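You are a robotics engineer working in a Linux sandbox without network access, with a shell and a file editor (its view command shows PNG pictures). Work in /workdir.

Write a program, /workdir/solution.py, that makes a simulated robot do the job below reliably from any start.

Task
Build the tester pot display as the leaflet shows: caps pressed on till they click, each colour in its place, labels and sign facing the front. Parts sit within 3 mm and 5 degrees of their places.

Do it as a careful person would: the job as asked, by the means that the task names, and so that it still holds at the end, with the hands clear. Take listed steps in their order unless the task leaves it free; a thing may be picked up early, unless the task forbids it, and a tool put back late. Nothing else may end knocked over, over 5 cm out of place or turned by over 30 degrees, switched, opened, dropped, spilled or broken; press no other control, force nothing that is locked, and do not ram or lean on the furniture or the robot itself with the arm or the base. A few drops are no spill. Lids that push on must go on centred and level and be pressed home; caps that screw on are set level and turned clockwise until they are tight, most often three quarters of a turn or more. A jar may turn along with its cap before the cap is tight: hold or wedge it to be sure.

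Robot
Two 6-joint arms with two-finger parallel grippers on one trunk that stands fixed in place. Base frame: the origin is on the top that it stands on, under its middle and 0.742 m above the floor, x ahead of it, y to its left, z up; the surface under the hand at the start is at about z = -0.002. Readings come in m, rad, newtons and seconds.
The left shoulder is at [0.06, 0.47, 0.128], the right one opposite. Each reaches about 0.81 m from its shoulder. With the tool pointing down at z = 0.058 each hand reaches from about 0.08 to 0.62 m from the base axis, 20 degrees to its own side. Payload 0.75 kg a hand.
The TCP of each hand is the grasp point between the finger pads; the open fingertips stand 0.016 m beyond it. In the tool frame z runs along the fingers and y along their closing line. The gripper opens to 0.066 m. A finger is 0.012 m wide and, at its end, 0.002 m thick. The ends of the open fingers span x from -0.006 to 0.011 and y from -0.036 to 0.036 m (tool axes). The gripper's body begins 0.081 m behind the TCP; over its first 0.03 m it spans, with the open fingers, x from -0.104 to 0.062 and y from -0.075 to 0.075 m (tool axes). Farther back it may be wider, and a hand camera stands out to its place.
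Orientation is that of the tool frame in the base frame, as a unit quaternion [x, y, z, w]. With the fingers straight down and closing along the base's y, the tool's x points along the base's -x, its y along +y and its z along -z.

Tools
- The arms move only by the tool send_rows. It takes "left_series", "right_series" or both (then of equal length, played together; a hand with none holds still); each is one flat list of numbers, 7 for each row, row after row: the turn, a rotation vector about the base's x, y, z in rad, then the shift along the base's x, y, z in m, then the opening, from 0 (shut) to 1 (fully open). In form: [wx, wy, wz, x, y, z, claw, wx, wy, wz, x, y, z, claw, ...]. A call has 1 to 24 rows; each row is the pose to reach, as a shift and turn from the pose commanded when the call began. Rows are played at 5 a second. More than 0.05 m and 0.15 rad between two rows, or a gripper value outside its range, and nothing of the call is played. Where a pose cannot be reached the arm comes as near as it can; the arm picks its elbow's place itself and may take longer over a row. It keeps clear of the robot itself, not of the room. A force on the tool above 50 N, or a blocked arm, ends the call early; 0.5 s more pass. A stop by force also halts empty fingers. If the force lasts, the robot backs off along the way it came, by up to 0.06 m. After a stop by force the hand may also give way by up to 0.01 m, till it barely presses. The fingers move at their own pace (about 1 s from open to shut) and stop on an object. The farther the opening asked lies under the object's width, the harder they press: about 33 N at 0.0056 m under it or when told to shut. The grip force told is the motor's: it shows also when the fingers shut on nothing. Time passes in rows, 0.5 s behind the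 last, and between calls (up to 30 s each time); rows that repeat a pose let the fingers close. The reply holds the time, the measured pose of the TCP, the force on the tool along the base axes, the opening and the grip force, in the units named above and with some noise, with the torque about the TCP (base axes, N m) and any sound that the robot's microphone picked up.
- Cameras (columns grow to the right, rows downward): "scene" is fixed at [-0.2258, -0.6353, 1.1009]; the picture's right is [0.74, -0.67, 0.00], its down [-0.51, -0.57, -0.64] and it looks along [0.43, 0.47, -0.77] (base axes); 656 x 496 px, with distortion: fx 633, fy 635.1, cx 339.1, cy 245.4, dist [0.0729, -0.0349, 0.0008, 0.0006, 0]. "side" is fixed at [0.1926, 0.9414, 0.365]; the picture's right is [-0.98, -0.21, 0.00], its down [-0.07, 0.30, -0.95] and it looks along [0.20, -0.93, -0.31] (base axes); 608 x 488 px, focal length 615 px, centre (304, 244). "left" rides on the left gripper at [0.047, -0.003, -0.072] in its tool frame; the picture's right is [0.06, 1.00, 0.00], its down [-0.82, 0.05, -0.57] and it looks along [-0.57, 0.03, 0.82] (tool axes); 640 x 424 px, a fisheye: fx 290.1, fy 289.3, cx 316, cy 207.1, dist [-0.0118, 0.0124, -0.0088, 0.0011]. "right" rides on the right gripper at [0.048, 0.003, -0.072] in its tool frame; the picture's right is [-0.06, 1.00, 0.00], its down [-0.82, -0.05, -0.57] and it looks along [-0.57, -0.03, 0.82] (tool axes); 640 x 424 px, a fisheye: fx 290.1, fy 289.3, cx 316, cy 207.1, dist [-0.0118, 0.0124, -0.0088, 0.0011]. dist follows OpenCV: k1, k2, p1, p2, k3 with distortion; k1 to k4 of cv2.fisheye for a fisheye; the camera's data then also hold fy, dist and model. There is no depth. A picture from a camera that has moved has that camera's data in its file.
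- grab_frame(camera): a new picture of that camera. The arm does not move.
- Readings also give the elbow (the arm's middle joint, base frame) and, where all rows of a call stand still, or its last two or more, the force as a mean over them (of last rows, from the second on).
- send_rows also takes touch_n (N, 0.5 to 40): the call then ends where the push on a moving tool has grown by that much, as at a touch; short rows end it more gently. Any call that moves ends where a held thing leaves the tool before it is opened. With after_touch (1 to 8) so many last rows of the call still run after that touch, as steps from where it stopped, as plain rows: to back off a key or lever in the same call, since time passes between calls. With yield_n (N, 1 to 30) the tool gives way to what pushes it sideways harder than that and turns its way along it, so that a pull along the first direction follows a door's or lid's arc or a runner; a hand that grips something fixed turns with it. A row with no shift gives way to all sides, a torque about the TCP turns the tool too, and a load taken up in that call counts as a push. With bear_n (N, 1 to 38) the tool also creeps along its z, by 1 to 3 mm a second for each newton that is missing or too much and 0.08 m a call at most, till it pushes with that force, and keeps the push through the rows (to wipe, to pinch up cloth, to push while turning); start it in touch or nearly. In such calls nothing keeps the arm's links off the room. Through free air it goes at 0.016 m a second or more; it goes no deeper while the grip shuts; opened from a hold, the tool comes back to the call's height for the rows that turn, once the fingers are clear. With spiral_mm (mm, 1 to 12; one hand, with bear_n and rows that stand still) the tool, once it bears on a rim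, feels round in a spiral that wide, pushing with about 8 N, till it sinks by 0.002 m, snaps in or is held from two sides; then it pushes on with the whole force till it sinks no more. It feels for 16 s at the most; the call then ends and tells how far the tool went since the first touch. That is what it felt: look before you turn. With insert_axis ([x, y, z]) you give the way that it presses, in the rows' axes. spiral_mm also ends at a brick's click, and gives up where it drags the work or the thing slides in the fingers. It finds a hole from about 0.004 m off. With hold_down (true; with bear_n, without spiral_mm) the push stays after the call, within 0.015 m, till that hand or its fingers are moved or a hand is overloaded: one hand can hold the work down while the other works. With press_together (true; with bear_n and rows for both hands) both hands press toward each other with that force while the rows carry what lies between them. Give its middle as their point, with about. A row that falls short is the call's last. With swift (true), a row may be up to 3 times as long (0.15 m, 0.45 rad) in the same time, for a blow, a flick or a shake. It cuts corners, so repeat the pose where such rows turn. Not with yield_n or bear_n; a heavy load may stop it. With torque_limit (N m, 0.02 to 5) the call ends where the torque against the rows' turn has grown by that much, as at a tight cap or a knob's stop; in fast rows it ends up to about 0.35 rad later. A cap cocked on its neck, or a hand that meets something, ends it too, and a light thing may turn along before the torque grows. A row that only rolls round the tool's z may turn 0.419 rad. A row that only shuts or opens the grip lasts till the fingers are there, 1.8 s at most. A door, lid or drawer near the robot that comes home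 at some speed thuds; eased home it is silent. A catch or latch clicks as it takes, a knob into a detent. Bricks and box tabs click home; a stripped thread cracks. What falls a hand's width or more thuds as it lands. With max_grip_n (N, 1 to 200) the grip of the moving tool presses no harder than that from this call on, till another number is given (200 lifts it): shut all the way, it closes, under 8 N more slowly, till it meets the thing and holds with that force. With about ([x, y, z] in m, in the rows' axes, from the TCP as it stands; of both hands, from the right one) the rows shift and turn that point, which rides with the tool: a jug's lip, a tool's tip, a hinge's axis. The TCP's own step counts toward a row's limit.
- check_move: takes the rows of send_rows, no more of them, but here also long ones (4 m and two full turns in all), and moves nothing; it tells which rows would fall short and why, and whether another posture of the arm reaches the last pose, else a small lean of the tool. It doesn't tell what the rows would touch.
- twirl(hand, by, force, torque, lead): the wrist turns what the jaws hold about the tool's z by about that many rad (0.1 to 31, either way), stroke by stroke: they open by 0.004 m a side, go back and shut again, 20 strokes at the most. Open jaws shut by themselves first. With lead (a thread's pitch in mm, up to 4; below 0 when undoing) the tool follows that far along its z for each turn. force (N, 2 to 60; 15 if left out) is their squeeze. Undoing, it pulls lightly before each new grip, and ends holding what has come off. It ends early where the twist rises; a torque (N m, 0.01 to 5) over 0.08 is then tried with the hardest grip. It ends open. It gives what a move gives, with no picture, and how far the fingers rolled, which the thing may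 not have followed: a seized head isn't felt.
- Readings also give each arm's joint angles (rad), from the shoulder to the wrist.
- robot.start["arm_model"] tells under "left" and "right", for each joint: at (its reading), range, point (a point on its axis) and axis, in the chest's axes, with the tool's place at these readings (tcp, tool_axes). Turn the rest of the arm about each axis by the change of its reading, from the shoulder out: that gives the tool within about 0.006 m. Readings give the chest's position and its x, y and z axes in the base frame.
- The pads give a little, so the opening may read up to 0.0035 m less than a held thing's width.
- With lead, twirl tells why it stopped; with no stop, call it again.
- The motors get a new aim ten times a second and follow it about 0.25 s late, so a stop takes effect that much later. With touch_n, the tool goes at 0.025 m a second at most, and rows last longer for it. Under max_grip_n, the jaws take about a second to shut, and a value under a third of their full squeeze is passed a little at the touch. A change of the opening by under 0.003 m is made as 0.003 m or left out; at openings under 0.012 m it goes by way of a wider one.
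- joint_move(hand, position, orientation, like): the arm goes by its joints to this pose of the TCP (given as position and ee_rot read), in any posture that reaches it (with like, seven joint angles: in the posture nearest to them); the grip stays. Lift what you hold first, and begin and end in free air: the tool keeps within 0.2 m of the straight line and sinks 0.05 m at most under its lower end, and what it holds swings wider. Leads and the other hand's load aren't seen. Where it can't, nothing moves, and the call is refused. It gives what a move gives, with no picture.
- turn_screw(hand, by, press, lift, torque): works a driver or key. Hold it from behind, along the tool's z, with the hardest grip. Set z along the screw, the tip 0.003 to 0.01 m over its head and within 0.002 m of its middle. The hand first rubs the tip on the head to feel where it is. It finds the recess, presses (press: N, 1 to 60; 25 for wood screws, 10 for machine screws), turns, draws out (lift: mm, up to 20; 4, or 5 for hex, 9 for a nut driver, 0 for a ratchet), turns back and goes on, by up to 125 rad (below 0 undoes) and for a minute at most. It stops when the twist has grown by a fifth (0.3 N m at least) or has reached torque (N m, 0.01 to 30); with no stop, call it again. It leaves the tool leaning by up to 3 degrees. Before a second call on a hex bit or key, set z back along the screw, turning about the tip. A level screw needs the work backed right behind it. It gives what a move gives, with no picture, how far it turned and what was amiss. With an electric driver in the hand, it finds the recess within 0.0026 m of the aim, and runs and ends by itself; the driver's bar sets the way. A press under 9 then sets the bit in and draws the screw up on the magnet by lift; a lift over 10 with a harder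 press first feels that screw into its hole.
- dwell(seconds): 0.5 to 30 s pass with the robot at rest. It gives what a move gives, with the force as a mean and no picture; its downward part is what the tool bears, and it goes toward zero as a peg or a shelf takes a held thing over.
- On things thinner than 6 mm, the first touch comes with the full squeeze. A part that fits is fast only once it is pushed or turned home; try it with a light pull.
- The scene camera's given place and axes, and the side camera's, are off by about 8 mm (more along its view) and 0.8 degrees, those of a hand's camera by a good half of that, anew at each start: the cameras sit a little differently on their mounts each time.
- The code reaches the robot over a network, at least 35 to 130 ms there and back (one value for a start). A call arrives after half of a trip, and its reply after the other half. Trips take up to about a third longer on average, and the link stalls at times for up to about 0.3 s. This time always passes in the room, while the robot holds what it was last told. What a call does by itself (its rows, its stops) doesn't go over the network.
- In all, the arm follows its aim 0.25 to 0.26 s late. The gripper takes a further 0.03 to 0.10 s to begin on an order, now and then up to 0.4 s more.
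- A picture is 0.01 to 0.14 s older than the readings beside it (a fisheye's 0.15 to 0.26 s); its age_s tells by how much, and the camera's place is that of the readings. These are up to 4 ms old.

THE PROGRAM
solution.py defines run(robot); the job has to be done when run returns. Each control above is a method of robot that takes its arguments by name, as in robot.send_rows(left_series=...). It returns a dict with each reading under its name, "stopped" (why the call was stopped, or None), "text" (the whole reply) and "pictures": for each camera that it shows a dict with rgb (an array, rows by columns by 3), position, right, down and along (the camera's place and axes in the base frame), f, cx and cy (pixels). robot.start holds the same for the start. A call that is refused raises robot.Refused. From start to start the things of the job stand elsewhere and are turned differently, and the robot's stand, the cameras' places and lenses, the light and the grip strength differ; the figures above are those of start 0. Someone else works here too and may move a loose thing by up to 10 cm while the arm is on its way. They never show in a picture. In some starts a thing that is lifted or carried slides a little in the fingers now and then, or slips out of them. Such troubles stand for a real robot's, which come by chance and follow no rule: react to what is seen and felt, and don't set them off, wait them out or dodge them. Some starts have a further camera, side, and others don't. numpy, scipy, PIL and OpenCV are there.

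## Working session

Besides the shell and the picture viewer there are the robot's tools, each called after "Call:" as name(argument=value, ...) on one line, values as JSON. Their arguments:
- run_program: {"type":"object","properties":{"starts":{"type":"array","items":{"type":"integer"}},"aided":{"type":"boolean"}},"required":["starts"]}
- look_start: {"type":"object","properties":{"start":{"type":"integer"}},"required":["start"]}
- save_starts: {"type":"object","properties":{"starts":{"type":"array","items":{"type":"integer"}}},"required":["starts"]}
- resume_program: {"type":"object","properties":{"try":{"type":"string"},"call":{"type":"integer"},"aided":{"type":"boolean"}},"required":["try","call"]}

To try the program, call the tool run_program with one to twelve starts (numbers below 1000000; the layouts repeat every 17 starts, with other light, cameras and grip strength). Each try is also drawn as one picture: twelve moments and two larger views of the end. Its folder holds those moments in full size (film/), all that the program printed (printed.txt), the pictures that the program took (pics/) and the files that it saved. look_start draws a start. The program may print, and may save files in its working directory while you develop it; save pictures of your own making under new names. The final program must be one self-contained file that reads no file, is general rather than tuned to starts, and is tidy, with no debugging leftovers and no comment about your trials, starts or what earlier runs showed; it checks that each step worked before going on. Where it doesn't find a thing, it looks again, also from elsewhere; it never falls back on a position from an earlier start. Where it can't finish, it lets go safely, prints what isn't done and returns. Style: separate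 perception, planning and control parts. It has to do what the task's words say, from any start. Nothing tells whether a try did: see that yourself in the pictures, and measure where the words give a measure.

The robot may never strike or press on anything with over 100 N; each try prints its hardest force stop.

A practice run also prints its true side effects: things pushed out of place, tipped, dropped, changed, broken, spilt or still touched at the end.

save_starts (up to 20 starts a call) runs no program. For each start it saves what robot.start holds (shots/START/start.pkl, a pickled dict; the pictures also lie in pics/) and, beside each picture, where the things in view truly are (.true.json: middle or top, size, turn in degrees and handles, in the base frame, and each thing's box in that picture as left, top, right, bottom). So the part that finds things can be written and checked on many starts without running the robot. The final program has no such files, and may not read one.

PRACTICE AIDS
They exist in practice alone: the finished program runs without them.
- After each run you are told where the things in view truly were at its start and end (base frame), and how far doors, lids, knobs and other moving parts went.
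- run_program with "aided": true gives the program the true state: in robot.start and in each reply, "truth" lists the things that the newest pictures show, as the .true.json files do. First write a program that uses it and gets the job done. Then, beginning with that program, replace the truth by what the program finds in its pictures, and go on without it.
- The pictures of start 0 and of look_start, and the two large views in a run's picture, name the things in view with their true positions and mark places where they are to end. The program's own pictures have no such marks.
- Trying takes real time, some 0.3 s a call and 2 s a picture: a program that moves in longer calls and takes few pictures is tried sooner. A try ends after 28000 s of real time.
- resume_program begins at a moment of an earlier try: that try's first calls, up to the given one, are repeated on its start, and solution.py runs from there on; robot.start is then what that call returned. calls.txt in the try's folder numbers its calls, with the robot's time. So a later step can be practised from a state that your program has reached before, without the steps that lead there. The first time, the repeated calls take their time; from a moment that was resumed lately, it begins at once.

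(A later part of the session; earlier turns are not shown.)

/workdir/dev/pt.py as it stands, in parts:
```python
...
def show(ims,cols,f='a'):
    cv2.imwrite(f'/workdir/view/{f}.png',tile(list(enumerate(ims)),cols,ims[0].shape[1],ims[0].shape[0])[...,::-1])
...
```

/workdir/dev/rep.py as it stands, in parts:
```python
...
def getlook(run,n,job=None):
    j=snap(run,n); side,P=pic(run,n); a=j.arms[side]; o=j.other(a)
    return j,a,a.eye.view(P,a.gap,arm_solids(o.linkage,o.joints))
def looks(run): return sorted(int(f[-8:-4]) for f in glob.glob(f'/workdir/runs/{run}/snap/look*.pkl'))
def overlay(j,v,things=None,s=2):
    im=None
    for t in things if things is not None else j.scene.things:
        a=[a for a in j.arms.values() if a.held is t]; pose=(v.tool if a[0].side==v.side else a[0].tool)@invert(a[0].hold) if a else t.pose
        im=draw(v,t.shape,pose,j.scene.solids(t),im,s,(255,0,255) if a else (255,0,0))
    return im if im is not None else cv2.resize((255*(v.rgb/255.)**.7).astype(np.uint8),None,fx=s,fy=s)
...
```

Call:
run_program(starts=[34,35,36,37,38,39], aided=true)

```text
start 34: the program ran to its end; ended at 875 s after 587 calls; force stops 0; side effects: none; picture: runs/037_start34/film.png
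truly, at the start (base frame, m): display base middle [0.322, 0.086, 0.011], turned -98.0 degrees; short post middle [0.143, -0.366, 0.036], turned 31.0 degrees; short post middle [0.473, -0.057, 0.036], turned 98.0 degrees; long post middle [0.355, -0.324, 0.069], turned -112.0 degrees; long post middle [0.411, -0.346, 0.069], turned -112.0 degrees; long shelf middle [0.324, -0.128, 0.003], turned 170.0 degrees; short shelf middle [0.303, -0.21, 0.003], turned -8.0 degrees; sign arch middle [0.545, 0.35, 0.046], turned -100.0 degrees; header sign middle [0.621, -0.274, 0.038], turned -107.0 degrees; red tester pot middle [0.41, 0.379, 0.024], turned 64.0 degrees; orange tester pot middle [0.49, 0.446, 0.024], turned -126.0 degrees; yellow tester pot middle [0.177, 0.186, 0.024], turned -88.0 degrees; green tester pot middle [0.407, 0.455, 0.024], turned -134.0 degrees; teal tester pot middle [0.293, 0.471, 0.024], turned -67.0 degrees; blue tester pot middle [0.518, 0.142, 0.024], turned -165.0 degrees; purple tester pot middle [0.226, 0.288, 0.024], turned -66.0 degrees
truly, at the end (base frame, m): display base middle [0.322, 0.086, 0.011], turned -98.0 degrees; short post middle [0.203, -0.367, 0.008], turned -126.0 degrees; short post middle [0.34, 0.189, 0.046], turned 72.0 degrees; long post middle [0.355, -0.324, 0.069], turned -112.0 degrees; long post middle [0.411, -0.346, 0.069], turned -112.0 degrees; long shelf middle [0.324, -0.128, 0.003], turned 170.0 degrees; short shelf middle [0.303, -0.21, 0.003], turned -8.0 degrees; sign arch middle [0.545, 0.35, 0.046], turned -100.0 degrees; header sign middle [0.621, -0.274, 0.038], turned -107.0 degrees; red tester pot middle [0.276, 0.19, 0.044], turned -98.0 degrees; orange tester pot middle [0.267, 0.126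, 0.044], turned -99.0 degrees; yellow tester pot middle [0.258, 0.063, 0.044], turned -97.0 degrees; green tester pot middle [0.249, -0.001, 0.044], turned -98.0 degrees; teal tester pot middle [0.293, 0.471, 0.024], turned -67.0 degrees; blue tester pot middle [0.518, 0.142, 0.024], turned -165.0 degrees; purple tester pot middle [0.226, 0.288, 0.024], turned -66.0 degrees
Setback: the left arm was stopped: TEST DROP red row 15 of 24.
Setback: the red is not where it was.
Setback: the right arm was stopped: TEST DROP short post row 3 of 14.
Setback: no way was found to take the short post to its place.
Setback: no way was found to take the short post to its place.
Setback: no way was found to take the short post to its place.
Setback: no way was found to take the short post to its place.
Setback: no way was found to take the short post to its place.
Setback: no way was found to take the short post to its place.
Not done: short post, long shelf, cap, cap, teal, blue, purple, long post, long post, short shelf, pink, grey, arch, sign.
cpu 57

start 35: the program ran to its end; ended at 814 s after 529 calls; force stops 0; side effects: none; picture: runs/037_start35/film.png
truly, at the start (base frame, m): display base middle [0.247, 0.014, 0.011], turned 95.0 degrees; short post middle [0.34, -0.42, 0.036], turned -58.0 degrees; short post middle [0.486, -0.403, 0.036], turned -17.0 degrees; long post middle [0.364, -0.358, 0.069], turned -89.0 degrees; long post middle [0.424, -0.357, 0.069], turned -89.0 degrees; long shelf middle [0.381, -0.195, 0.003], turned 0.0 degrees; short shelf middle [0.114, -0.248, 0.003], turned 171.0 degrees; sign arch middle [0.47, 0.319, 0.046], turned -89.0 degrees; header sign middle [0.557, -0.291, 0.038], turned -93.0 degrees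; red tester pot middle [0.303, 0.326, 0.024], turned -68.0 degrees; orange tester pot middle [0.379, 0.399, 0.024], turned -114.0 degrees; yellow tester pot middle [0.102, 0.173, 0.024], turned 3.0 degrees; green tester pot middle [0.304, 0.392, 0.024], turned -86.0 degrees; teal tester pot middle [0.166, 0.33, 0.024], turned -81.0 degrees; blue tester pot middle [0.39, 0.178, 0.024], turned -162.0 degrees; purple tester pot middle [0.236, 0.246, 0.024], turned -111.0 degrees
truly, at the end (base frame, m): display base middle [0.247, 0.014, 0.011], turned 95.0 degrees; short post middle [0.42, -0.401, 0.008], turned -75.0 degrees; short post middle [0.486, -0.403, 0.036], turned -17.0 degrees; long post middle [0.364, -0.358, 0.069], turned -89.0 degrees; long post middle [0.424, -0.357, 0.069], turned -89.0 degrees; long shelf middle [0.381, -0.195, 0.003], turned 0.0 degrees; short shelf middle [0.114, -0.248, 0.003], turned 171.0 degrees; sign arch middle [0.47, 0.319, 0.046], turned -89.0 degrees; header sign middle [0.557, -0.291, 0.038], turned -93.0 degrees; red tester pot middle [0.318, -0.076, 0.044], turned 97.0 degrees; orange tester pot middle [0.31, -0.013, 0.044], turned 95.0 degrees; yellow tester pot middle [0.305, 0.052, 0.044], turned 95.0 degrees; green tester pot middle [0.299, 0.115, 0.044], turned 98.0 degrees; teal tester pot middle [0.166, 0.33, 0.024], turned -81.0 degrees; blue tester pot middle [0.431, 0.112, 0.024], turned -160.0 degrees; purple tester pot middle [0.236, 0.246, 0.024], turned -111.0 degrees
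Setback: the left arm was stopped: TEST DROP red row 20 of 24.
Setback: the left arm was stopped: TEST DROP green row 3 of 24.
Setback: the right arm was stopped: TEST DROP short post row 4 of 20.
Setback: no way was found to take the short post to its place.
Setback: no way was found to take the short post to its place.
Setback: no way was found to take the short post to its place.
Setback: no way was found to take the short post to its place.
Setback: no way was found to take the short post to its place.
Setback: no way was found to take the short post to its place.
Not done: short post, short post, long shelf, cap, cap, teal, blue, purple, long post, long post, short shelf, pink, grey, arch, sign.
cpu 55

start 36: the program ran to its end; ended at 720 s after 480 calls; force stops 0; side effects: none; picture: runs/037_start36/film.png
truly, at the start (base frame, m): display base middle [0.372, -0.075, 0.009], turned -12.0 degrees; short post middle [0.185, -0.197, 0.035], turned -171.0 degrees; short post middle [0.494, -0.577, 0.035], turned 160.0 degrees; long post middle [0.326, -0.478, 0.067], turned -89.0 degrees; long post middle [0.386, -0.478, 0.067], turned -89.0 degrees; long shelf middle [0.376, -0.238, 0.001], turned 171.0 degrees; short shelf middle [0.272, -0.378, 0.001], turned -7.0 degrees; sign arch middle [0.5, 0.155, 0.044], turned -97.0 degrees; header sign middle [0.536, -0.446, 0.036], turned -63.0 degrees; red tester pot middle [0.351, 0.178, 0.022], turned -94.0 degrees; orange tester pot middle [0.446, 0.269, 0.022], turned -121.0 degrees; yellow tester pot middle [0.174, 0.02, 0.022], turned -85.0 degrees; green tester pot middle [0.362, 0.277, 0.022], turned -93.0 degrees; teal tester pot middle [0.192, 0.321, 0.022], turned 143.0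 degrees; blue tester pot middle [0.422, 0.12, 0.022], turned -104.0 degrees; purple tester pot middle [0.267, 0.205, 0.022], turned 47.0 degrees
truly, at the end (base frame, m): display base middle [0.372, -0.075, 0.009], turned -12.0 degrees; short post middle [0.185, -0.197, 0.035], turned -171.0 degrees; short post middle [0.494, -0.577, 0.035], turned 160.0 degrees; long post middle [0.326, -0.478, 0.067], turned -89.0 degrees; long post middle [0.386, -0.478, 0.067], turned -89.0 degrees; long shelf middle [0.373, -0.251, 0.001], turned 165.0 degrees; short shelf middle [0.272, -0.378, 0.001], turned -7.0 degrees; sign arch middle [0.5, 0.155, 0.044], turned -97.0 degrees; header sign middle [0.536, -0.446, 0.036], turned -63.0 degrees; red tester pot middle [0.265, -0.116, 0.042], turned -11.0 degrees; orange tester pot middle [0.328, -0.128, 0.042], turned -12.0 degrees; yellow tester pot middle [0.391, -0.142, 0.042], turned -9.0 degrees; green tester pot middle [0.462, -0.223, 0.017], turned -103.0 degrees; teal tester pot middle [0.192, 0.321, 0.022], turned 143.0 degrees; blue tester pot middle [0.422, 0.12, 0.022], turned -104.0 degrees; purple tester pot middle [0.267, 0.205, 0.022], turned 47.0 degrees
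Setback: the left arm was stopped: TEST DROP orange row 10 of 24.
Setback: the right arm was stopped: TEST DROP green row 20 of 24.
Setback: no way was found to take the green to its place.
Setback: no way was found to take the green to its place.
Setback: no way was found to take the green to its place.
Setback: no way was found to take the green to its place.
Setback: no way was found to take the green to its place.
Setback: no way was found to take the green to its place.
Not done: red, orange, yellow, green, short post, short post, long shelf, cap, cap, teal, blue, purple, long post, long post, short shelf, pink, grey, arch, sign.
cpu 41

start 37: the program ran to its end; ended at 3245 s after 2113 calls; force stops 0; side effects: none; picture: runs/037_start37/film.png
truly, at the start (base frame, m): display base middle [0.314, -0.048, 0.004], turned -177.0 degrees; short post middle [0.346, -0.474, 0.03], turned 70.0 degrees; short post middle [0.498, -0.223, 0.03], turned 19.0 degrees; long post middle [0.402, -0.4, 0.062], turned -91.0 degrees; long post middle [0.462, -0.402, 0.062], turned -91.0 degrees; long shelf middle [0.335, -0.23, -0.004], turned 11.0 degrees; short shelf middle [0.334, -0.318, -0.004], turned 5.0 degrees; sign arch middle [0.478, 0.279, 0.039], turned -86.0 degrees; header sign middle [0.589, -0.336, 0.031], turned -99.0 degrees; red tester pot middle [0.321, 0.255, 0.017], turned -41.0 degrees; orange tester pot middle [0.396, 0.366, 0.017], turned -113.0 degrees; yellow tester pot middle [0.153, 0.096, 0.017], turned 119.0 degrees; green tester pot middle [0.304, 0.358, 0.017], turned -15.0 degrees; teal tester pot middle [0.175, 0.347, 0.017], turned -77.0 degrees; blue tester pot middle [0.464, 0.126, 0.017], turned 49.0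 degrees; purple tester pot middle [0.189, 0.269, 0.017], turned -67.0 degrees
truly, at the end (base frame, m): display base middle [0.314, -0.048, 0.004], turned -177.0 degrees; short post middle [0.21, -0.056, 0.04], turned 82.0 degrees; short post middle [0.419, -0.047, 0.04], turned 22.0 degrees; long post middle [0.391, -0.112, 0.067], turned -32.0 degrees; long post middle [0.245, -0.118, 0.067], turned -52.0 degrees; long shelf middle [0.314, -0.052, 0.062], turned 3.0 degrees; short shelf middle [0.317, -0.115, 0.112], turned 2.0 degrees; sign arch middle [0.317, -0.115, 0.157], turned -177.0 degrees; header sign middle [0.522, -0.316, 0.002], turned -67.0 degrees; red tester pot middle [0.408, 0.017, 0.037], turned -180.0 degrees; orange tester pot middle [0.344, 0.014, 0.037], turned -178.0 degrees; yellow tester pot middle [0.281, 0.01, 0.037], turned -178.0 degrees; green tester pot middle [0.214, 0.007, 0.037], turned -177.0 degrees; teal tester pot middle [0.378, -0.048, 0.087], turned -178.0 degrees; blue tester pot middle [0.314, -0.052, 0.087], turned -178.0 degrees; purple tester pot middle [0.251, -0.055, 0.087], turned -177.0 degrees
Setback: the left arm was stopped: TEST DROP orange row 13 of 20.
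Setback: the right arm was stopped: TEST DROP short post row 8 of 23.
Setback: the right arm was stopped: TEST DROP cap row 6 of 15.
Setback: the left arm was stopped: TEST DROP purple row 18 of 24.
Setback: the right arm was stopped: TEST DROP long post row 5 of 11.
Setback: the right arm was stopped: TEST DROP short shelf row 13 of 16.
Setback: the left arm was stopped: TEST DROP arch row 14 of 17.
Setback: the arch does not go into its place.
Setback: the right arm was stopped: TEST DROP sign row 7 of 24.
Setback: the sign was not found.
Setback: the sign was not found.
Not done: sign.
cpu 350

start 38: the program ran to its end; ended at 1703 s after 973 calls; force stops 0; side effects: none; picture: runs/037_start38/film.png
truly, at the start (base frame, m): display base middle [0.391, -0.112, 0.009], turned -75.0 degrees; short post middle [0.568, -0.556, 0.035], turned 172.0 degrees; short post middle [0.119, -0.307, 0.035], turned 75.0 degrees; long post middle [0.506, -0.522, 0.067], turned -86.0 degrees; long post middle [0.566, -0.518, 0.067], turned -86.0 degrees; long shelf middle [0.147, -0.157, 0.001], turned -120.0 degrees; short shelf middle [0.403, -0.35, 0.001], turned 5.0 degrees; sign arch middle [0.471, 0.179, 0.044], turned -84.0 degrees; header sign middle [0.673, -0.42, 0.036], turned -101.0 degrees; red tester pot middle [0.325, 0.167, 0.022], turned -75.0 degrees; orange tester pot middle [0.391, 0.245, 0.022], turned -127.0 degrees; yellow tester pot middle [0.251, 0.076, 0.022], turned -15.0 degrees; green tester pot middle [0.316, 0.243, 0.022], turned -110.0 degrees; teal tester pot middle [0.236, 0.226, 0.022], turned -47.0 degrees; blue tester pot middle [0.409, 0.085, 0.022], turned -117.0 degrees; purple tester pot middle [0.167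, 0.097, 0.022], turned -38.0 degrees
truly, at the end (base frame, m): display base middle [0.391, -0.112, 0.009], turned -75.0 degrees; short post middle [0.421, -0.213, 0.045], turned -120.0 degrees; short post middle [0.367, -0.01, 0.045], turned 130.0 degrees; long post middle [0.506, -0.522, 0.067], turned -86.0 degrees; long post middle [0.566, -0.518, 0.067], turned -86.0 degrees; long shelf middle [0.328, -0.107, 0.073], turned -86.0 degrees; short shelf middle [0.403, -0.35, 0.001], turned 5.0 degrees; sign arch middle [0.472, 0.179, 0.044], turned -85.0 degrees; header sign middle [0.673, -0.42, 0.036], turned -101.0 degrees; red tester pot middle [0.308, -0.035, 0.042], turned -76.0 degrees; orange tester pot middle [0.324, -0.097, 0.042], turned -78.0 degrees; yellow tester pot middle [0.34, -0.158, 0.042], turned -75.0 degrees; green tester pot middle [0.357, -0.219, 0.042], turned -74.0 degrees; teal tester pot middle [0.236, 0.226, 0.022], turned -47.0 degrees; blue tester pot middle [0.409, 0.085, 0.022], turned -117.0 degrees; purple tester pot middle [0.167, 0.097, 0.022], turned -38.0 degrees
Setback: the left arm was stopped: TEST DROP orange row 15 of 24.
Setback: the right arm was stopped: TEST DROP short post row 4 of 24.
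Setback: the right arm was stopped: TEST DROP long shelf row 13 of 16.
Setback: the long shelf was not found.
Setback: the long shelf was not found.
Not done: long shelf, cap, cap, teal, blue, purple, long post, long post, short shelf, pink, grey, arch, sign.
cpu 212

start 39: the program ran to its end; ended at 1021 s after 659 calls; force stops 0; side effects: none; picture: runs/037_start39/film.png
truly, at the start (base frame, m): display base middle [0.331, -0.003, 0.004], turned 3.0 degrees; short post middle [0.2, -0.255, 0.029], turned 80.0 degrees; short post middle [0.356, -0.144, 0.029], turned 47.0 degrees; long post middle [0.338, -0.432, 0.062], turned -94.0 degrees; long post middle [0.397, -0.436, 0.062], turned -94.0 degrees; long shelf middle [0.386, -0.222, -0.004], turned -2.0 degrees; short shelf middle [0.284, -0.342, -0.004], turned 4.0 degrees; sign arch middle [0.456, 0.285, 0.039], turned -86.0 degrees; header sign middle [0.602, -0.353, 0.031], turned -59.0 degrees; red tester pot middle [0.295, 0.279, 0.017], turned -60.0 degrees; orange tester pot middle [0.371, 0.371, 0.017], turned -112.0 degrees; yellow tester pot middle [0.133, 0.081, 0.017], turned 131.0 degrees; green tester pot middle [0.305, 0.359, 0.017], turned -83.0 degrees; teal tester pot middle [0.147, 0.321, 0.017], turned -21.0 degrees; blue tester pot middle [0.381, 0.184, 0.017], turned -120.0 degrees; purple tester pot middle [0.233, 0.222, 0.017], turned -78.0 degrees
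truly, at the end (base frame, m): display base middle [0.331, -0.003, 0.004], turned 3.0 degrees; short post middle [0.436, 0.006, 0.039], turned -102.0 degrees; short post middle [0.226, -0.005, 0.039], turned 50.0 degrees; long post middle [0.338, -0.432, 0.062], turned -94.0 degrees; long post middle [0.397, -0.436, 0.062], turned -94.0 degrees; long shelf middle [0.391, -0.128, -0.004], turned 5.0 degrees; short shelf middle [0.284, -0.342, -0.004], turned 4.0 degrees; sign arch middle [0.456, 0.285, 0.039], turned -86.0 degrees; header sign middle [0.602, -0.353, 0.031], turned -59.0 degrees; red tester pot middle [0.238, -0.068, 0.037], turned 3.0 degrees; orange tester pot middle [0.302, -0.066, 0.037], turned 2.0 degrees; yellow tester pot middle [0.367, -0.061, 0.037], turned 4.0 degrees; green tester pot middle [0.43, -0.057, 0.037], turned 3.0 degrees; teal tester pot middle [0.147, 0.321, 0.017], turned -21.0 degrees; blue tester pot middle [0.381, 0.184, 0.017], turned -120.0 degrees; purple tester pot middle [0.233, 0.222, 0.017], turned -78.0 degrees
Setback: the yellow is not where it was.
Setback: the right arm was stopped: TEST DROP short post row 8 of 24.
Setback: the right arm was stopped: TEST DROP long shelf row 10 of 15.
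Setback: no way was found to take the long shelf to its place.
Setback: no way was found to take the long shelf to its place.
Setback: no way was found to take the long shelf to its place.
Setback: no way was found to take the long shelf to its place.
Setback: no way was found to take the long shelf to its place.
Setback: no way was found to take the long shelf to its place.
Not done: long shelf, cap, cap, teal, blue, purple, long post, long post, short shelf, pink, grey, arch, sign.
cpu 60
```

```bash
cd /workdir/dev && cat why.py; for s in 34 35 36 39; do grep -v "    >\|snapshot" ../runs/037_start$s/trace.txt | grep -A5 "dropped at" | tail -6 | cut -c1-160; done; cat > lastv.py <<'EOF'
"""lastv.py RUN:k ... : k-th last look of each run with overlay"""
from rep import *
ims=[]
for a in sys.argv[1:]:
    run,k=a.split(':'); n=looks(run)[int(k)] if int(k)<0 else int(k); j,a,v=getlook(run,n); ims.append(overlay(j,v,None,1)[::-1,::-1].copy())
show(ims,3)
EOF
python lastv.py 037_start34:-1 037_start35:-1 037_start36:-1 037_start36:-2 037_start39:-1 037_start39:-2
```

```text
from rep import *
run,name=sys.argv[1:3]; j=snap(run,steps(run)[-1],'step'); P=j.planner
st=next(s for s in j.steps if s not in j.placed); t=j.part_for(st); g=GRIPS[t.kind]
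print(t.name,t.middle/MM,lean(t.pose)/DEG,'near',sorted((round(o.solids.distance(carry(t.pose,t.kind.skin)).min()/MM),o.name) for o in j.scene.things if o is not t)[:4],'fix',j.scene.fixtures.distance(t.middle[None])/MM,'clutter',j.scene.clutter.distance(t.middle[None])/MM)
for side in j.arms:
    T=(shift(z=.002)@t.pose@g.holds).reshape(-1,4,4); q,c=P.strain(side,T); ok=np.isfinite(c)
    cl=P.clearance(side,q[ok],g.narrow_gap,P.obstacles(side,t)) if ok.any() else np.zeros(1)
    print(side,'reach',ok.sum(),'best clearance',np.sort(cl)[-5:]/MM,'starts',np.isfinite(P.hold_costs(side,t,T,g.narrow_gap)).sum())
544 800s   dropped at [195.0 -289.0 117.6]
544 800s SETBACK the right arm was stopped: TEST DROP short post row 3 of 14
560 824s   traces short post 0.51 [171.5 -342.0 8.9] 91 0.25 [214.6 -373.0 8.6] 60 0.24 [242.2 -149.7 -2.0] 1
573 850s   traces short post 0.59 [171.3 -342.2 8.4] 90 0.59 [171.3 -342.2 8.3] 90 0.25 [172.1 -344.9 4.8] 54
573 850s SETBACK no way was found to take the short post to its place
575 855s SETBACK no way was found to take the short post to its place
485 731s   dropped at [344.6 -420.3 218.6]
485 731s SETBACK the right arm was stopped: TEST DROP short post row 4 of 20
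501 758s   traces short post 0.39 [386.4 -412.9 8.9] 91 0.25 [436.6 -397.5 6.7] 52 0.24 [441.7 -221.0 38.2] 99
515 790s   traces short post 0.58 [386.3 -412.4 8.3] 90 0.28 [395.8 -418.4 45.4] 129 0.24 [436.0 -400.7 9.7] 51
515 790s SETBACK no way was found to take the short post to its place
517 796s SETBACK no way was found to take the short post to its place
434 650s   dropped at [448.7 -149.1 187.7]
434 650s SETBACK the right arm was stopped: TEST DROP green row 20 of 24
451 675s   traces green 0.55 [431.1 -219.8 18.5] 90 0.54 [483.8 -232.3 18.8] 91 0.30 [468.4 -231.6 24.4] 95
466 703s   traces green 0.60 [431.3 -219.0 18.8] 91 0.60 [431.3 -219.0 18.8] 91 0.56 [483.7 -231.3 18.7] 90
466 703s   ends green 30.4 0.0
466 703s SETBACK no way was found to take the green to its place
614 947s   dropped at [379.8 -76.4 111.7]
614 947s SETBACK the right arm was stopped: TEST DROP long shelf row 10 of 15
631 974s   traces long shelf 0.67 [393.2 -127.1 -10.4] 0 0.67 [393.2 -127.1 -10.4] 0 0.63 [393.3 -127.2 -0.2] 180
645 1001s   traces long shelf 0.68 [393.5 -127.3 -0.3] 180 0.68 [393.5 -127.3 -0.2] 180 0.68 [393.5 -127.3 -0.3] 180
645 1001s   ends long shelf 0.70 0.66
645 1001s SETBACK no way was found to take the long shelf to its place
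```

View /workdir/view/a.png

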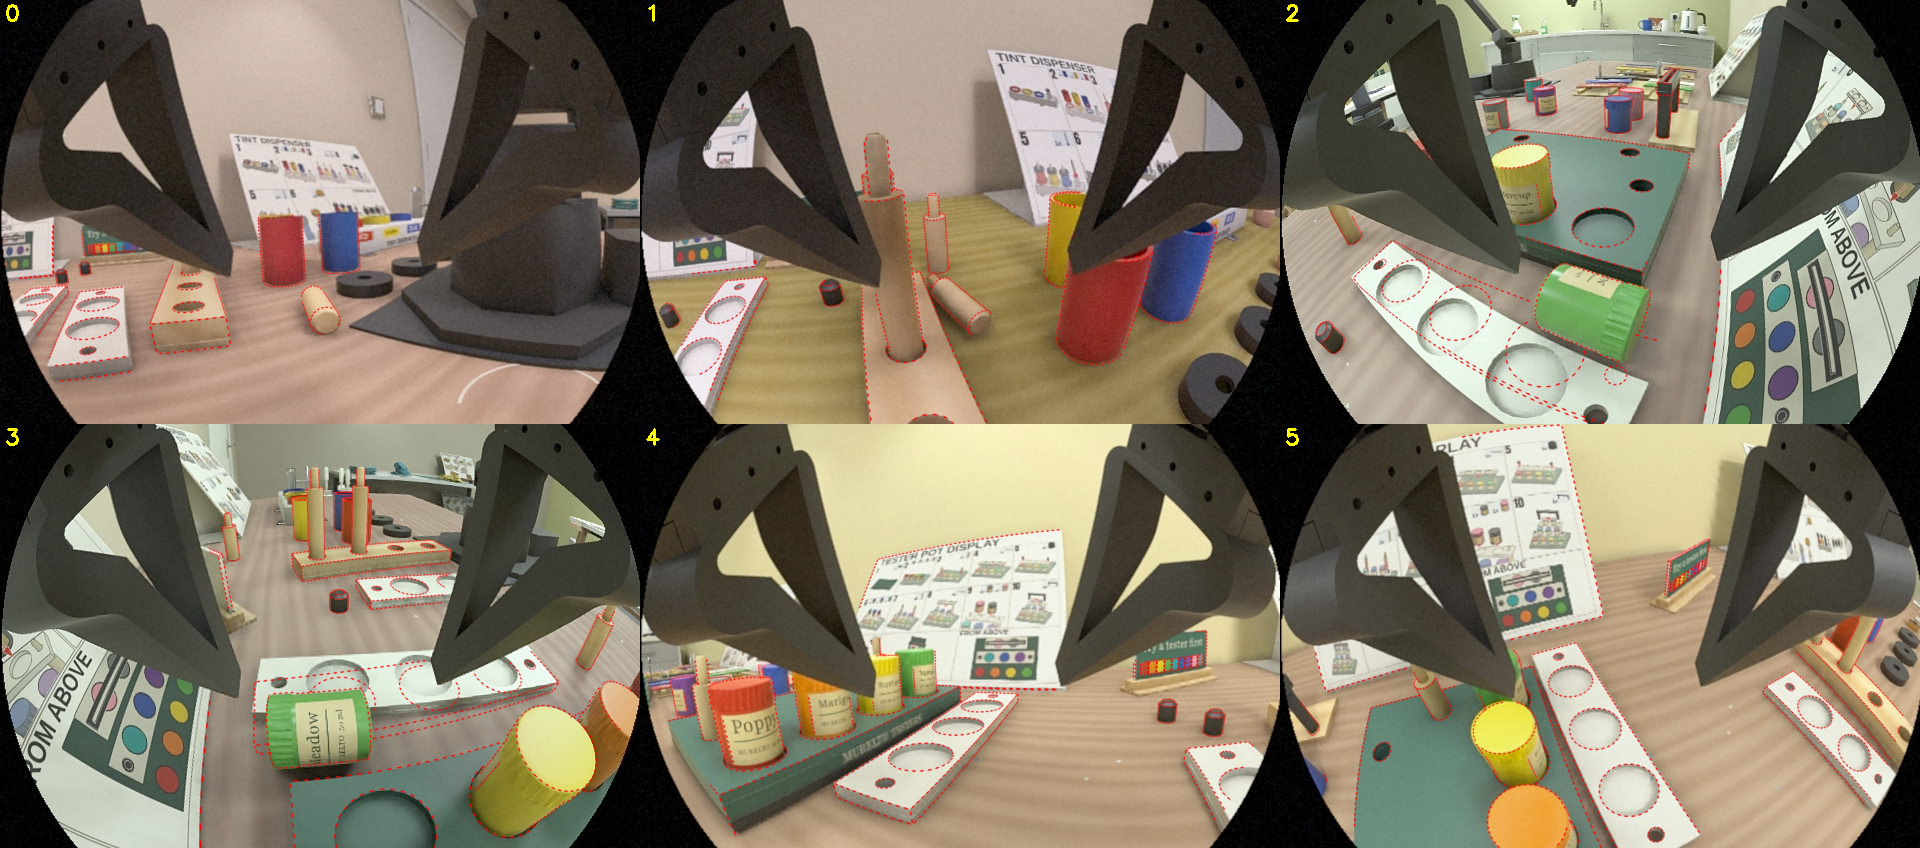

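```bash
cd /workdir/dev && for s in 34 35 36 39; do python why.py 037_start$s x; done; grep -v "    >\|snapshot\|lower\|display\|held\|track\|support\|misfit\|label\|bear" ../runs/037_start37/trace.txt | grep -A11 "dropped at" | cut -c1-140 | grep -v "SETBACK the .* arm" | head -110
```

```text
short post [ 202.47 -364.74    8.16] 90.29288361067466 near [(54, 'rack'), (57, 'cup'), (104, 'cup'), (117, 'short shelf')] fix [69.13] clutter [40.96]
left reach 0 best clearance [0.] starts 0
right reach 963 best clearance [1.85 1.9  1.9  1.96 1.97] starts 0
short post [ 423.56 -402.79    8.07] 90.39785272149031 near [(5, 'rack'), (20, 'short post'), (22, 'long post'), (36, 'long post')] fix [114.54] clutter [156.83]
left reach 0 best clearance [0.] starts 0
right reach 625 best clearance [-2.23 -2.01 -1.88 -1.63 -0.42] starts 0
green [ 456.58 -225.06   18.43] 90.85139730770271 near [(-4, 'long shelf'), (12, 'base'), (44, 'leaflet'), (56, 'yellow')] fix [147.35] clutter [436.3]
left reach 0 best clearance [0.] starts 0
right reach 207 best clearance [2.02 2.04 2.14 2.14 3.13] starts 1
long shelf [ 393.48 -127.23   -5.25] 0.4154552797466772 near [(5, 'base'), (21, 'green'), (23, 'yellow'), (24, 'orange')] fix [220.11] clutter [317.9]
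left reach 0 best clearance [0.] starts 0
right reach 84 best clearance [-12.   -11.94 -11.64 -11.3  -10.37] starts 0
262 436s   dropped at [312.3 68.0 233.5]
279 464s   traces orange 0.70 [316.7 101.3 11.6] 90 0.66 [312.8 155.6 12.4] 91 0.46 [317.3 91.7 14.8] 88
293 487s   traces orange 0.72 [316.5 101.2 11.9] 91 0.72 [316.5 101.2 11.9] 91 0.65 [312.6 155.3 11.9] 91
293 487s   ends orange 0.0 0.0
293 487s STEP orange left 6.3 stage air tilt 90
304 504s   gap 40.1 hold off [-0.1 1.0 0.2 -0.1 0.5 -0.0]
322 532s   gap 39.9 hold off [-0.7 0.2 1.0 0.4 -0.0 -0.1]
340 556s   height [0.4]
353 575s   ends orange 29.0 0.0
353 575s STEP orange right 0.1   tilt 10
364 591s   gap 40.1 hold off [0.4 0.2 0.1 -0.2 -0.2 -0.0]
--
529 799s   dropped at [354.4 -452.6 225.9]
545 822s   traces short post 0.27 [544.9 -308.0 25.3] 86 0.23 [361.3 -474.7 -0.3] 75 0.17 [399.8 -346.1 30.3] 116
558 850s   traces short post 0.17 [515.4 -365.6 12.5] 95 0.15 [517.6 -330.6 42.6] 128 0.15 [508.9 -327.0 22.7] 91
572 878s   traces short post 0.55 [361.4 -473.5 0.6] 90 0.21 [354.9 -476.2 -2.3] 56 0.17 [467.5 -491.7 34.9] 125
572 878s STEP short post right 7.2 stage air tilt 110
586 905s   gap 18.7 hold off [-0.8 0.5 -0.1 -0.2 0.9 0.2]
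605 936s   gap 18.5 hold off [1.0 0.2 -3.0 0.2 -0.3 -0.1]
629 966s   height [-0.1]
635 973s STEP long shelf right 0.4   tilt 0
649 996s   gap 53.4 hold off [0.7 0.7 0.8 -0.2 0.5 0.3]
669 1016s   height [0.8 0.2]
--
688 1039s   dropped at [473.2 -280.5 90.4]
705 1068s   traces cap 0.61 [459.9 -215.6 0.0] 90 0.56 [464.9 -230.8 -0.1] 89 0.40 [461.6 -224.4 8.2] 167
717 1088s   traces cap 0.64 [459.7 -215.3 -0.3] 90 0.64 [459.7 -215.3 -0.3] 90 0.50 [464.7 -230.8 -0.1] 92
717 1088s STEP cap right 3.0   tilt 42
728 1106s   gap 17.7 hold off [-0.9 0.1 -0.1 0.1 0.2 0.3]
747 1126s   height [1.5]
773 1154s STEP cap right 1.1   tilt 0
784 1170s   gap 17.5 hold off [-0.6 0.0 0.6 -0.1 0.2 -0.0]
803 1190s   height [1.8]
826 1212s STEP teal left 0.6   tilt 30
838 1230s   gap 40.1 hold off [-0.1 1.0 0.2 -0.2 -0.2 -0.2]
--
908 1324s   dropped at [249.5 15.9 152.9]
928 1359s   traces purple 0.52 [204.0 160.8 -10.6] 1 0.52 [203.8 160.9 -10.6] 0 0.51 [204.4 161.6 -10.9] 0
940 1377s   traces purple 0.64 [203.9 160.2 -11.1] 0 0.63 [203.9 160.2 -11.2] 0 0.63 [203.9 160.2 -11.2] 0
940 1377s   ends purple 0.0 20.4
940 1377s STEP purple right 7.5 stage air tilt 145
954 1404s   gap 40.1 hold off [0.1 -0.6 0.3 0.4 0.9 0.1]
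971 1426s   gap 40.5 hold off [0.1 0.5 0.2 0.1 0.7 0.2]
990 1452s   height [1.3]
1002 1468s   ends purple 0.0 0.0
1013 1490s   ends purple 24.8 0.0
1013 1490s STEP purple left 0.1   tilt 10
--
1077 1576s   dropped at [428.3 -240.5 149.5]
1094 1603s   traces long post 0.58 [441.9 -253.0 -0.5] 79 0.22 [337.2 -443.8 -5.2] 0 0.16 [467.4 -238.4 -4.2] 1
1109 1636s   traces long post 0.66 [441.7 -252.8 -0.2] 80 0.65 [441.7 -252.8 -0.2] 80 0.18 [440.1 -255.3 -1.2] 88
1109 1636s STEP long post right 1.9   tilt 55
1120 1658s   gap 18.4 hold off [0.2 0.8 1.5 -0.1 0.1 0.3]
1140 1680s   height [0.2]
1146 1686s STEP long post right 0.0   tilt 0
1156 1699s   gap 18.4 hold off [-0.3 0.2 1.6 0.2 -0.1 0.1]
1176 1719s   height [0.7]
1182 1725s STEP short shelf right 0.7   tilt 0
1193 1737s   gap 53.4 hold off [-0.7 0.0 0.0 -0.1 0.0 0.2]
1196 1744s   dropped at [327.9 -133.2 180.9]
1215 1778s   traces short shelf 0.69 [335.5 -196.3 -9.3] 0 0.69 [335.6 -196.3 -9.3] 0 0.68 [335.7 -196.4 0.7] 180
1227 1798s   traces short shelf 0.69 [335.4 -196.2 -9.4] 0 0.69 [335.4 -196.2 -9.4] 0 0.69 [335.4 -196.2 -9.4] 0
1227 1798s STEP short shelf right 0.7   tilt 0
1237 1812s   gap 53.4 hold off [0.0 0.1 0.7 -0.1 0.2 -0.1]
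1259 1833s   height [-0.0 0.2]
1265 1839s STEP pink left 1.1   tilt 42
1279 1862s   gap 40.1 hold off [-0.6 0.3 0.3 0.1 -0.0 0.0]
1296 1882s   height [0.1]
1310 1901s   ends grey 7.3 0.0
1310 1901s STEP grey right 0.5   tilt 30
--
1395 2020s   dropped at [297.2 -30.6 279.0]
1415 2048s   height [0.6 1.2]
1419 2054s STEP arch right 0.6   tilt 30
1430 2065s   gap 18.5 hold off [0.5 0.1 -0.5 0.3 0.5 0.1]
1448 2083s   height [16.2 16.5]
1462 2096s   height [16.1 16.5]
1476 2108s   height [15.8 16.2]
1491 2121s   height [16.3 16.4]
1505 2134s   height [16.1 16.2]
1519 2146s   height [16.5 16.7]
1533 2158s   height [15.8 15.8]
--
1708 2336s   dropped at [552.2 -287.3 141.1]
1724 2360s   traces sign 0.10 [443.5 -144.3 -2.3] 0 0.09 [440.6 -164.9 -9.8] 4 0.09 [443.7 -161.6 -5.5] 0
1736 2381s   traces sign 0.16 [332.5 -129.9 88.3] 165 0.16 [317.9 -150.7 22.7] 6 0.13 [332.5 -138.3 -3.9] 1
1748 2402s   traces sign
1762 2433s   traces sign 0.14 [313.3 -154.1 70.4] 171 0.13 [314.3 -156.2 75.3] 170 0.13 [312.3 -148.9 -1.0] 3
1777 2468s   traces sign 0.24 [96.0 -359.4 -4.4] 88 0.24 [96.1 -359.4 -4.4] 88 0.20 [94.7 -429.3 -2.3] 92
1791 2497s   traces sign 0.28 [93.6 -358.7 -6.2] 89 0.27 [93.9 -359.3 -4.4] 90 0.25 [98.9 -435.5 -4.3] 91
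1807 2535s   traces sign 0.11 [337.8 -145.0 -1.5] 6 0.11 [318.7 -148.1 6.4] 5 0.10 [334.6 -151.1 20.0] 6
1821 2566s   traces sign 0.09 [350.0 31.2 62.0] 86 0.09 [309.8 31.9 64.1] 89
1836 2597s   traces sign 0.22 [98.0 363.9 -7.8] 88 0.22 [97.9 363.8 -7.7] 89 0.22 [98.8 433.8 -5.4] 92
1848 2625s   traces sign 0.23 [301.0 584.8 4.3] 94 0.20 [284.1 518.8 15.4] 92 0.19 [258.4 519.7 14.8] 91
```

```bash
cd /workdir && sed -n 1,92p src/20_solids.py; grep -n "^def \|^class \|^[A-Z]" src/10_geometry.py; grep -A3 "def combinations\|def grid" src/10_geometry.py; grep -v "    >\|snapshot" runs/037_start37/trace.txt | sed -n '/^1395 /,/^1462 /p' | cut -c1-150
```

```text
class Solids:
    """A set of boxes and drums, for lines of sight and for clearances."""

    def __init__(self, poses=(), halves=(), drums=()):
        self.poses = np.array(poses, float).reshape(-1, 4, 4)
        self.halves = np.array(halves, float).reshape(-1, 3)
        self.drums = np.array(drums, bool).reshape(-1)

    def __add__(self, other):
        return Solids(np.r_[self.poses, other.poses], np.r_[self.halves, other.halves],
                      np.r_[self.drums, other.drums])

    def at(self, pose):
        return Solids(pose @ self.poses, self.halves, self.drums)

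    def grown(self, margin):
        return Solids(self.poses, np.maximum(self.halves + margin, 0.2 * MM), self.drums)

    def __getitem__(self, chosen):
        return Solids(self.poses[chosen], self.halves[chosen], self.drums[chosen])

    def local(self, points):
        return (points[None] - self.poses[:, None, :3, 3]) @ self.poses[:, :3, :3]

    def distances(self, points):
        """Signed distance of each point from each solid."""
        local = np.abs(self.local(points))
        excess = local - self.halves[:, None]
        radial = np.hypot(local[self.drums, :, 0], local[self.drums, :, 1])
        excess[self.drums, :, 0] = radial - self.halves[self.drums, :1]
        excess[self.drums, :, 1] = -1
        outside = np.maximum(excess, 0)
        deepest = np.maximum(np.maximum(excess[..., 0], excess[..., 1]), excess[..., 2])
        return np.sqrt(np.einsum("mnk,mnk->mn", outside, outside)) + np.minimum(deepest, 0)

    def distance(self, points):
        return self.distances(points).min(0, initial=1.0)

    def clearances(self, clouds, radii, most=30 * MM):
        """How far each cloud of balls keeps from the solids, up to some distance."""
        centres = clouds.mean(1)
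        extents = (np.linalg.norm(clouds - centres[:, None], axis=2) + radii).max(1)
        close, result = self.distances(centres) < extents + most, np.full(len(clouds), most)
        for index in np.flatnonzero(close.any(1)):
            rows = close[index]
            distances = self[index].distances(clouds[rows].reshape(-1, 3)).reshape(rows.sum(), -1)
            result[rows] = np.minimum(result[rows], (distances - radii).min(1))
        return result

    def hide(self, eye, points):
        """Which points lie behind a solid, seen from the eye."""
        start = self.local(eye[None])
        ray = self.local(points) - start
        ray[np.abs(ray) < 1e-9] = 1e-9
        middle, span = -start / ray, self.halves[:, None] / np.abs(ray)
        flat, foot = ray[self.drums, :, :2], start[self.drums, :, :2]
        square = (flat ** 2).sum(-1)
        nearest = -(flat * foot).sum(-1) / square
        chord = nearest ** 2 - ((foot ** 2).sum(-1) - self.halves[self.drums, :1] ** 2) / square
        middle[self.drums, :, :2] = nearest[..., None]
        span[self.drums, :, :2] = np.where(chord > 0, np.sqrt(np.abs(chord)), -1)[..., None]
        enter, leave = (middle - span).max(-1), (middle + span).min(-1)
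        return ((enter < leave) & (enter < 1) & (leave > 0)).any(0)


def box(low, high):
    low, high = np.array(low, float), np.array(high, float)
    return Solids(shift(*(low + high) / 2), (high - low) / 2, [False])


def drum(radius, bottom, top, x=0.0, y=0.0):
    return Solids(shift(x, y, (bottom + top) / 2), [radius, radius, (top - bottom) / 2], [True])


def rod(start, end, radius):
    axis = unit(end - start)
    side = unit(np.cross(axis, [0.3, 0.5, 0.8]))
    pose = make_pose(np.c_[side, np.cross(axis, side), axis], (start + end) / 2)
    return Solids(pose, [radius, radius, np.linalg.norm(end - start) / 2], [True])


UP = np.array([0.0, 0.0, 1.0])


class Shape:
    """What a kind of thing looks like: its solids, and the edges that a picture shows of it.

    An edge sample holds its place, its direction (as long as the piece it stands for), the normals
    of the two faces that meet there, and the way to its darker side if that is known.
    `tone` is -1 for a thing darker than what lies round it and 1 for a lighter one. A face seen at a
3:The file has five parts: geometry, the shapes of the kit, perception, planning and control.
4:Lengths are in metres, angles in radians, and a pose is a 4 x 4 matrix in the robot's base frame.
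17:MM = 0.001
18:DEG = np.pi / 180
21:class Setback(Exception):
29:def shift(x=0.0, y=0.0, z=0.0):
36:def turn(axis, angle):
47:def make_pose(rotation, position):
53:def from_twist(twist):
58:def to_twist(pose):
62:def invert(pose):
66:def carry(pose, points):
74:def unit(vectors):
78:def wrap(angle, period=2 * np.pi):
82:def heading(pose):
86:def lean(pose):
91:def blend(start, end, count):
97:class Linkage:
1395 2020s   dropped at [297.2 -30.6 279.0]
1395 2020s SETBACK the left arm was stopped: TEST DROP arch row 14 of 17
1406 2041s   held 0.57 0.58 101 [-0.1 0.1 -0.0 0.2 0.2 0.2] [-0.1 0.1 -0.0 0.2 0.2 0.2] 
1410 2044s   held 0.54 0.54 101 [-0.3 0.0 -0.1 0.2 0.2 0.1] [-0.3 0.0 -0.1 0.2 0.2 0.1] 
1411 2046s   lower [-0.8 0.5 4.8 -0.8 0.6 4.6] [0.8]
1412 2046s   lower [-0.0 -0.5 1.5 -0.0 -0.1 1.6] [0.1]
1413 2047s   lower [1.2 0.1 0.5 1.2 0.3 1.4] [4.6]
1415 2048s   held 0.57 0.57 101 [0.3 -0.0 0.0 0.3 -0.1 0.2] [0.3 -0.0 -0.0 0.3 -0.1 0.2] 
1415 2048s   height [0.6 1.2]
1419 2054s STEP arch right 0.6   tilt 30
1423 2057s   track arch score 0.46 (0.69 0.53 0.30) moved [0.5 -0.2 0.7 0.0 0.1 0.1]
1427 2061s   track arch score 0.41 (0.61 0.47 0.30) moved [6.7 0.2 0.1 0.1 -0.0 -0.1]
1430 2065s   gap 18.5 hold off [0.5 0.1 -0.5 0.3 0.5 0.1]
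1436 2073s   display 0.81 165 [0.5 0.0 0.7 -0.3 -0.1 -0.3] [0.5 0.3 0.5]
1436 2073s   support 0.76 38 [-0.1 0.2 0.1 -0.0 0.0 -0.0]
1436 2073s   held 0.58 0.58 130 [0.1 0.0 0.3 -0.0 -0.2 -0.1] [0.1 0.0 0.4 -0.0 -0.3 -0.2] 
1440 2077s   display 0.76 166 [-0.2 0.7 0.1 -0.4 -0.1 -0.0] [0.5 0.3 0.4]
1440 2077s   support 0.89 36 [-0.1 0.3 -0.1 0.0 0.0 0.0]
1440 2077s   held 0.60 0.60 128 [0.3 -0.0 -0.0 -0.1 -0.0 -0.0] [0.3 -0.0 -0.0 -0.0 0.0 -0.0] 
1441 2078s   lower [-1.5 -0.0 23.3 -1.5 -0.6 22.6] [0.7]
1442 2079s   lower [0.5 -0.2 19.8 0.5 -0.3 19.2] [1.2]
1443 2080s   lower [0.4 -1.2 17.3 0.4 -0.7 16.6] [3.0]
1444 2080s   lower [-0.7 -1.7 16.9 -0.7 -0.9 15.9] [8.8]
1445 2081s   lower [-2.0 -2.1 17.4 -2.0 -1.7 15.3] [10.1]
1446 2082s   lower [-4.4 -2.5 18.3 -4.4 -1.6 14.3] [16.7]
1448 2083s   held 0.58 0.60 129 [0.4 0.0 0.2 -0.1 -1.8 0.1] [0.0 0.0 -0.1 -0.0 -1.9 0.2] 
1448 2083s   height [16.2 16.5]
1454 2089s   display 0.75 164 [-0.1 1.2 0.3 -0.3 0.0 0.0] [0.5 0.3 0.4]
1454 2089s   support 0.88 37 [-0.0 0.3 -0.2 0.0 -0.0 -0.0]
1454 2089s   held 0.61 0.61 125 [0.0 -0.0 0.0 -0.1 -0.1 -0.0] [0.7 -0.0 0.4 -0.1 -0.1 -0.0] 
1455 2090s   lower [0.1 -0.9 19.3 0.1 -0.3 20.2] [-0.4]
1456 2091s   lower [0.4 0.0 18.9 0.4 0.3 20.1] [0.1]
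1457 2092s   lower [-0.2 -1.1 15.7 -0.2 -0.6 16.6] [3.2]
1458 2093s   lower [-1.9 -1.7 16.4 -1.9 -1.1 16.1] [7.3]
1459 2094s   lower [-2.4 -2.5 16.7 -2.4 -2.0 15.7] [10.0]
1460 2094s   lower [-5.0 -2.5 17.9 -5.0 -1.8 14.7] [15.3]
1462 2096s   held 0.60 0.60 123 [0.1 0.0 -0.1 -0.1 -1.4 0.1] [0.1 0.0 -0.1 -0.1 -1.5 0.1] 
```

```bash
cd /workdir/dev && grep -h -A3 "def combinations\|def grid" ../src/*.py; python lastv.py 037_start37:1423 037_start37:1427 037_start37:1436; for r in ../runs/03[56]*; do grep -v "    >" $r/trace.txt | awk '/STEP arch/{f=1} /STEP sign/{f=0} f&&/STEP/{printf "%s %s t%s | ", $5,$6,$NF} f&&/track/{printf "%s dx%s | ",$7,$11} f&&/held/&&!h{printf "held %s",$4;h=1} END{print ""}'; done
```

```text
def combinations(*values):
    """All combinations out of some lists of values, as one row for each list."""
    return np.array([axis.ravel() for axis in np.meshgrid(*values, indexing="ij")], float)

--
def grid(*spans):
    """All combinations of values from -limit to limit, for (limit, step) pairs."""
    return combinations(*(np.arange(-round(limit / step), round(limit / step) + 1) * step for limit, step in spans))
left 4.5 t70 | (0.74 dx[4.4 | (0.66 dx[-0.6 | held 0.71
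left 0.3 t20 | (0.77 dx[-0.4 | (0.77 dx[0.4 | held 0.72
left 0.1 t10 | (0.78 dx[0.3 | (0.73 dx[-0.7 | held 0.67
left 5.5 t30 | (0.70 dx[-0.8 | (0.65 dx[-0.3 | held 0.65(0.66 dx[-1.2 | (0.67 dx[2.3 | 
left 0.1 t10 | (0.80 dx[-0.1 | (0.79 dx[-0.6 | held 0.71
left 2.1 t55 | (0.73 dx[0.6 | (0.66 dx[-1.3 | held 0.66
left 2.1 t55 | (0.76 dx[0.8 | (0.71 dx[0.2 | held 0.67
left 0.0 t0 | (0.76 dx[-1.2 | (0.71 dx[-0.2 | held 0.76
left 0.1 t10 | (0.75 dx[-1.1 | (0.75 dx[0.2 | held 0.70
left 0.1 t10 | (0.77 dx[-1.2 | (0.74 dx[1.0 | held 0.71
left 0.7 t30 | (0.74 dx[-0.9 | (0.71 dx[-0.1 | held 0.67
left 5.5 t30 | (0.72 dx[-0.4 | (0.67 dx[-0.6 | held 0.70(0.64 dx[1.2 | (0.66 dx[0.5 | 
left 2.1 t55 | (0.76 dx[0.4 | (0.68 dx[-0.9 | held 0.65

left 1.2 t42 | (0.73 dx[-0.1 | (0.72 dx[0.2 | held 0.68
left 1.4 t10 | (0.77 dx[-0.0 | (0.75 dx[-0.1 | held 0.55
left 0.5 t20 | (0.72 dx[0.8 | (0.71 dx[-1.4 | held 0.57
left 4.4 t70 | (0.78 dx[0.7 | (0.72 dx[-0.3 | held 0.73
left 0.1 t10 | (0.76 dx[0.7 | (0.73 dx[-0.5 | held 0.71
left 0.1 t10 | (0.80 dx[0.8 | (0.80 dx[-0.3 | held 0.74
```

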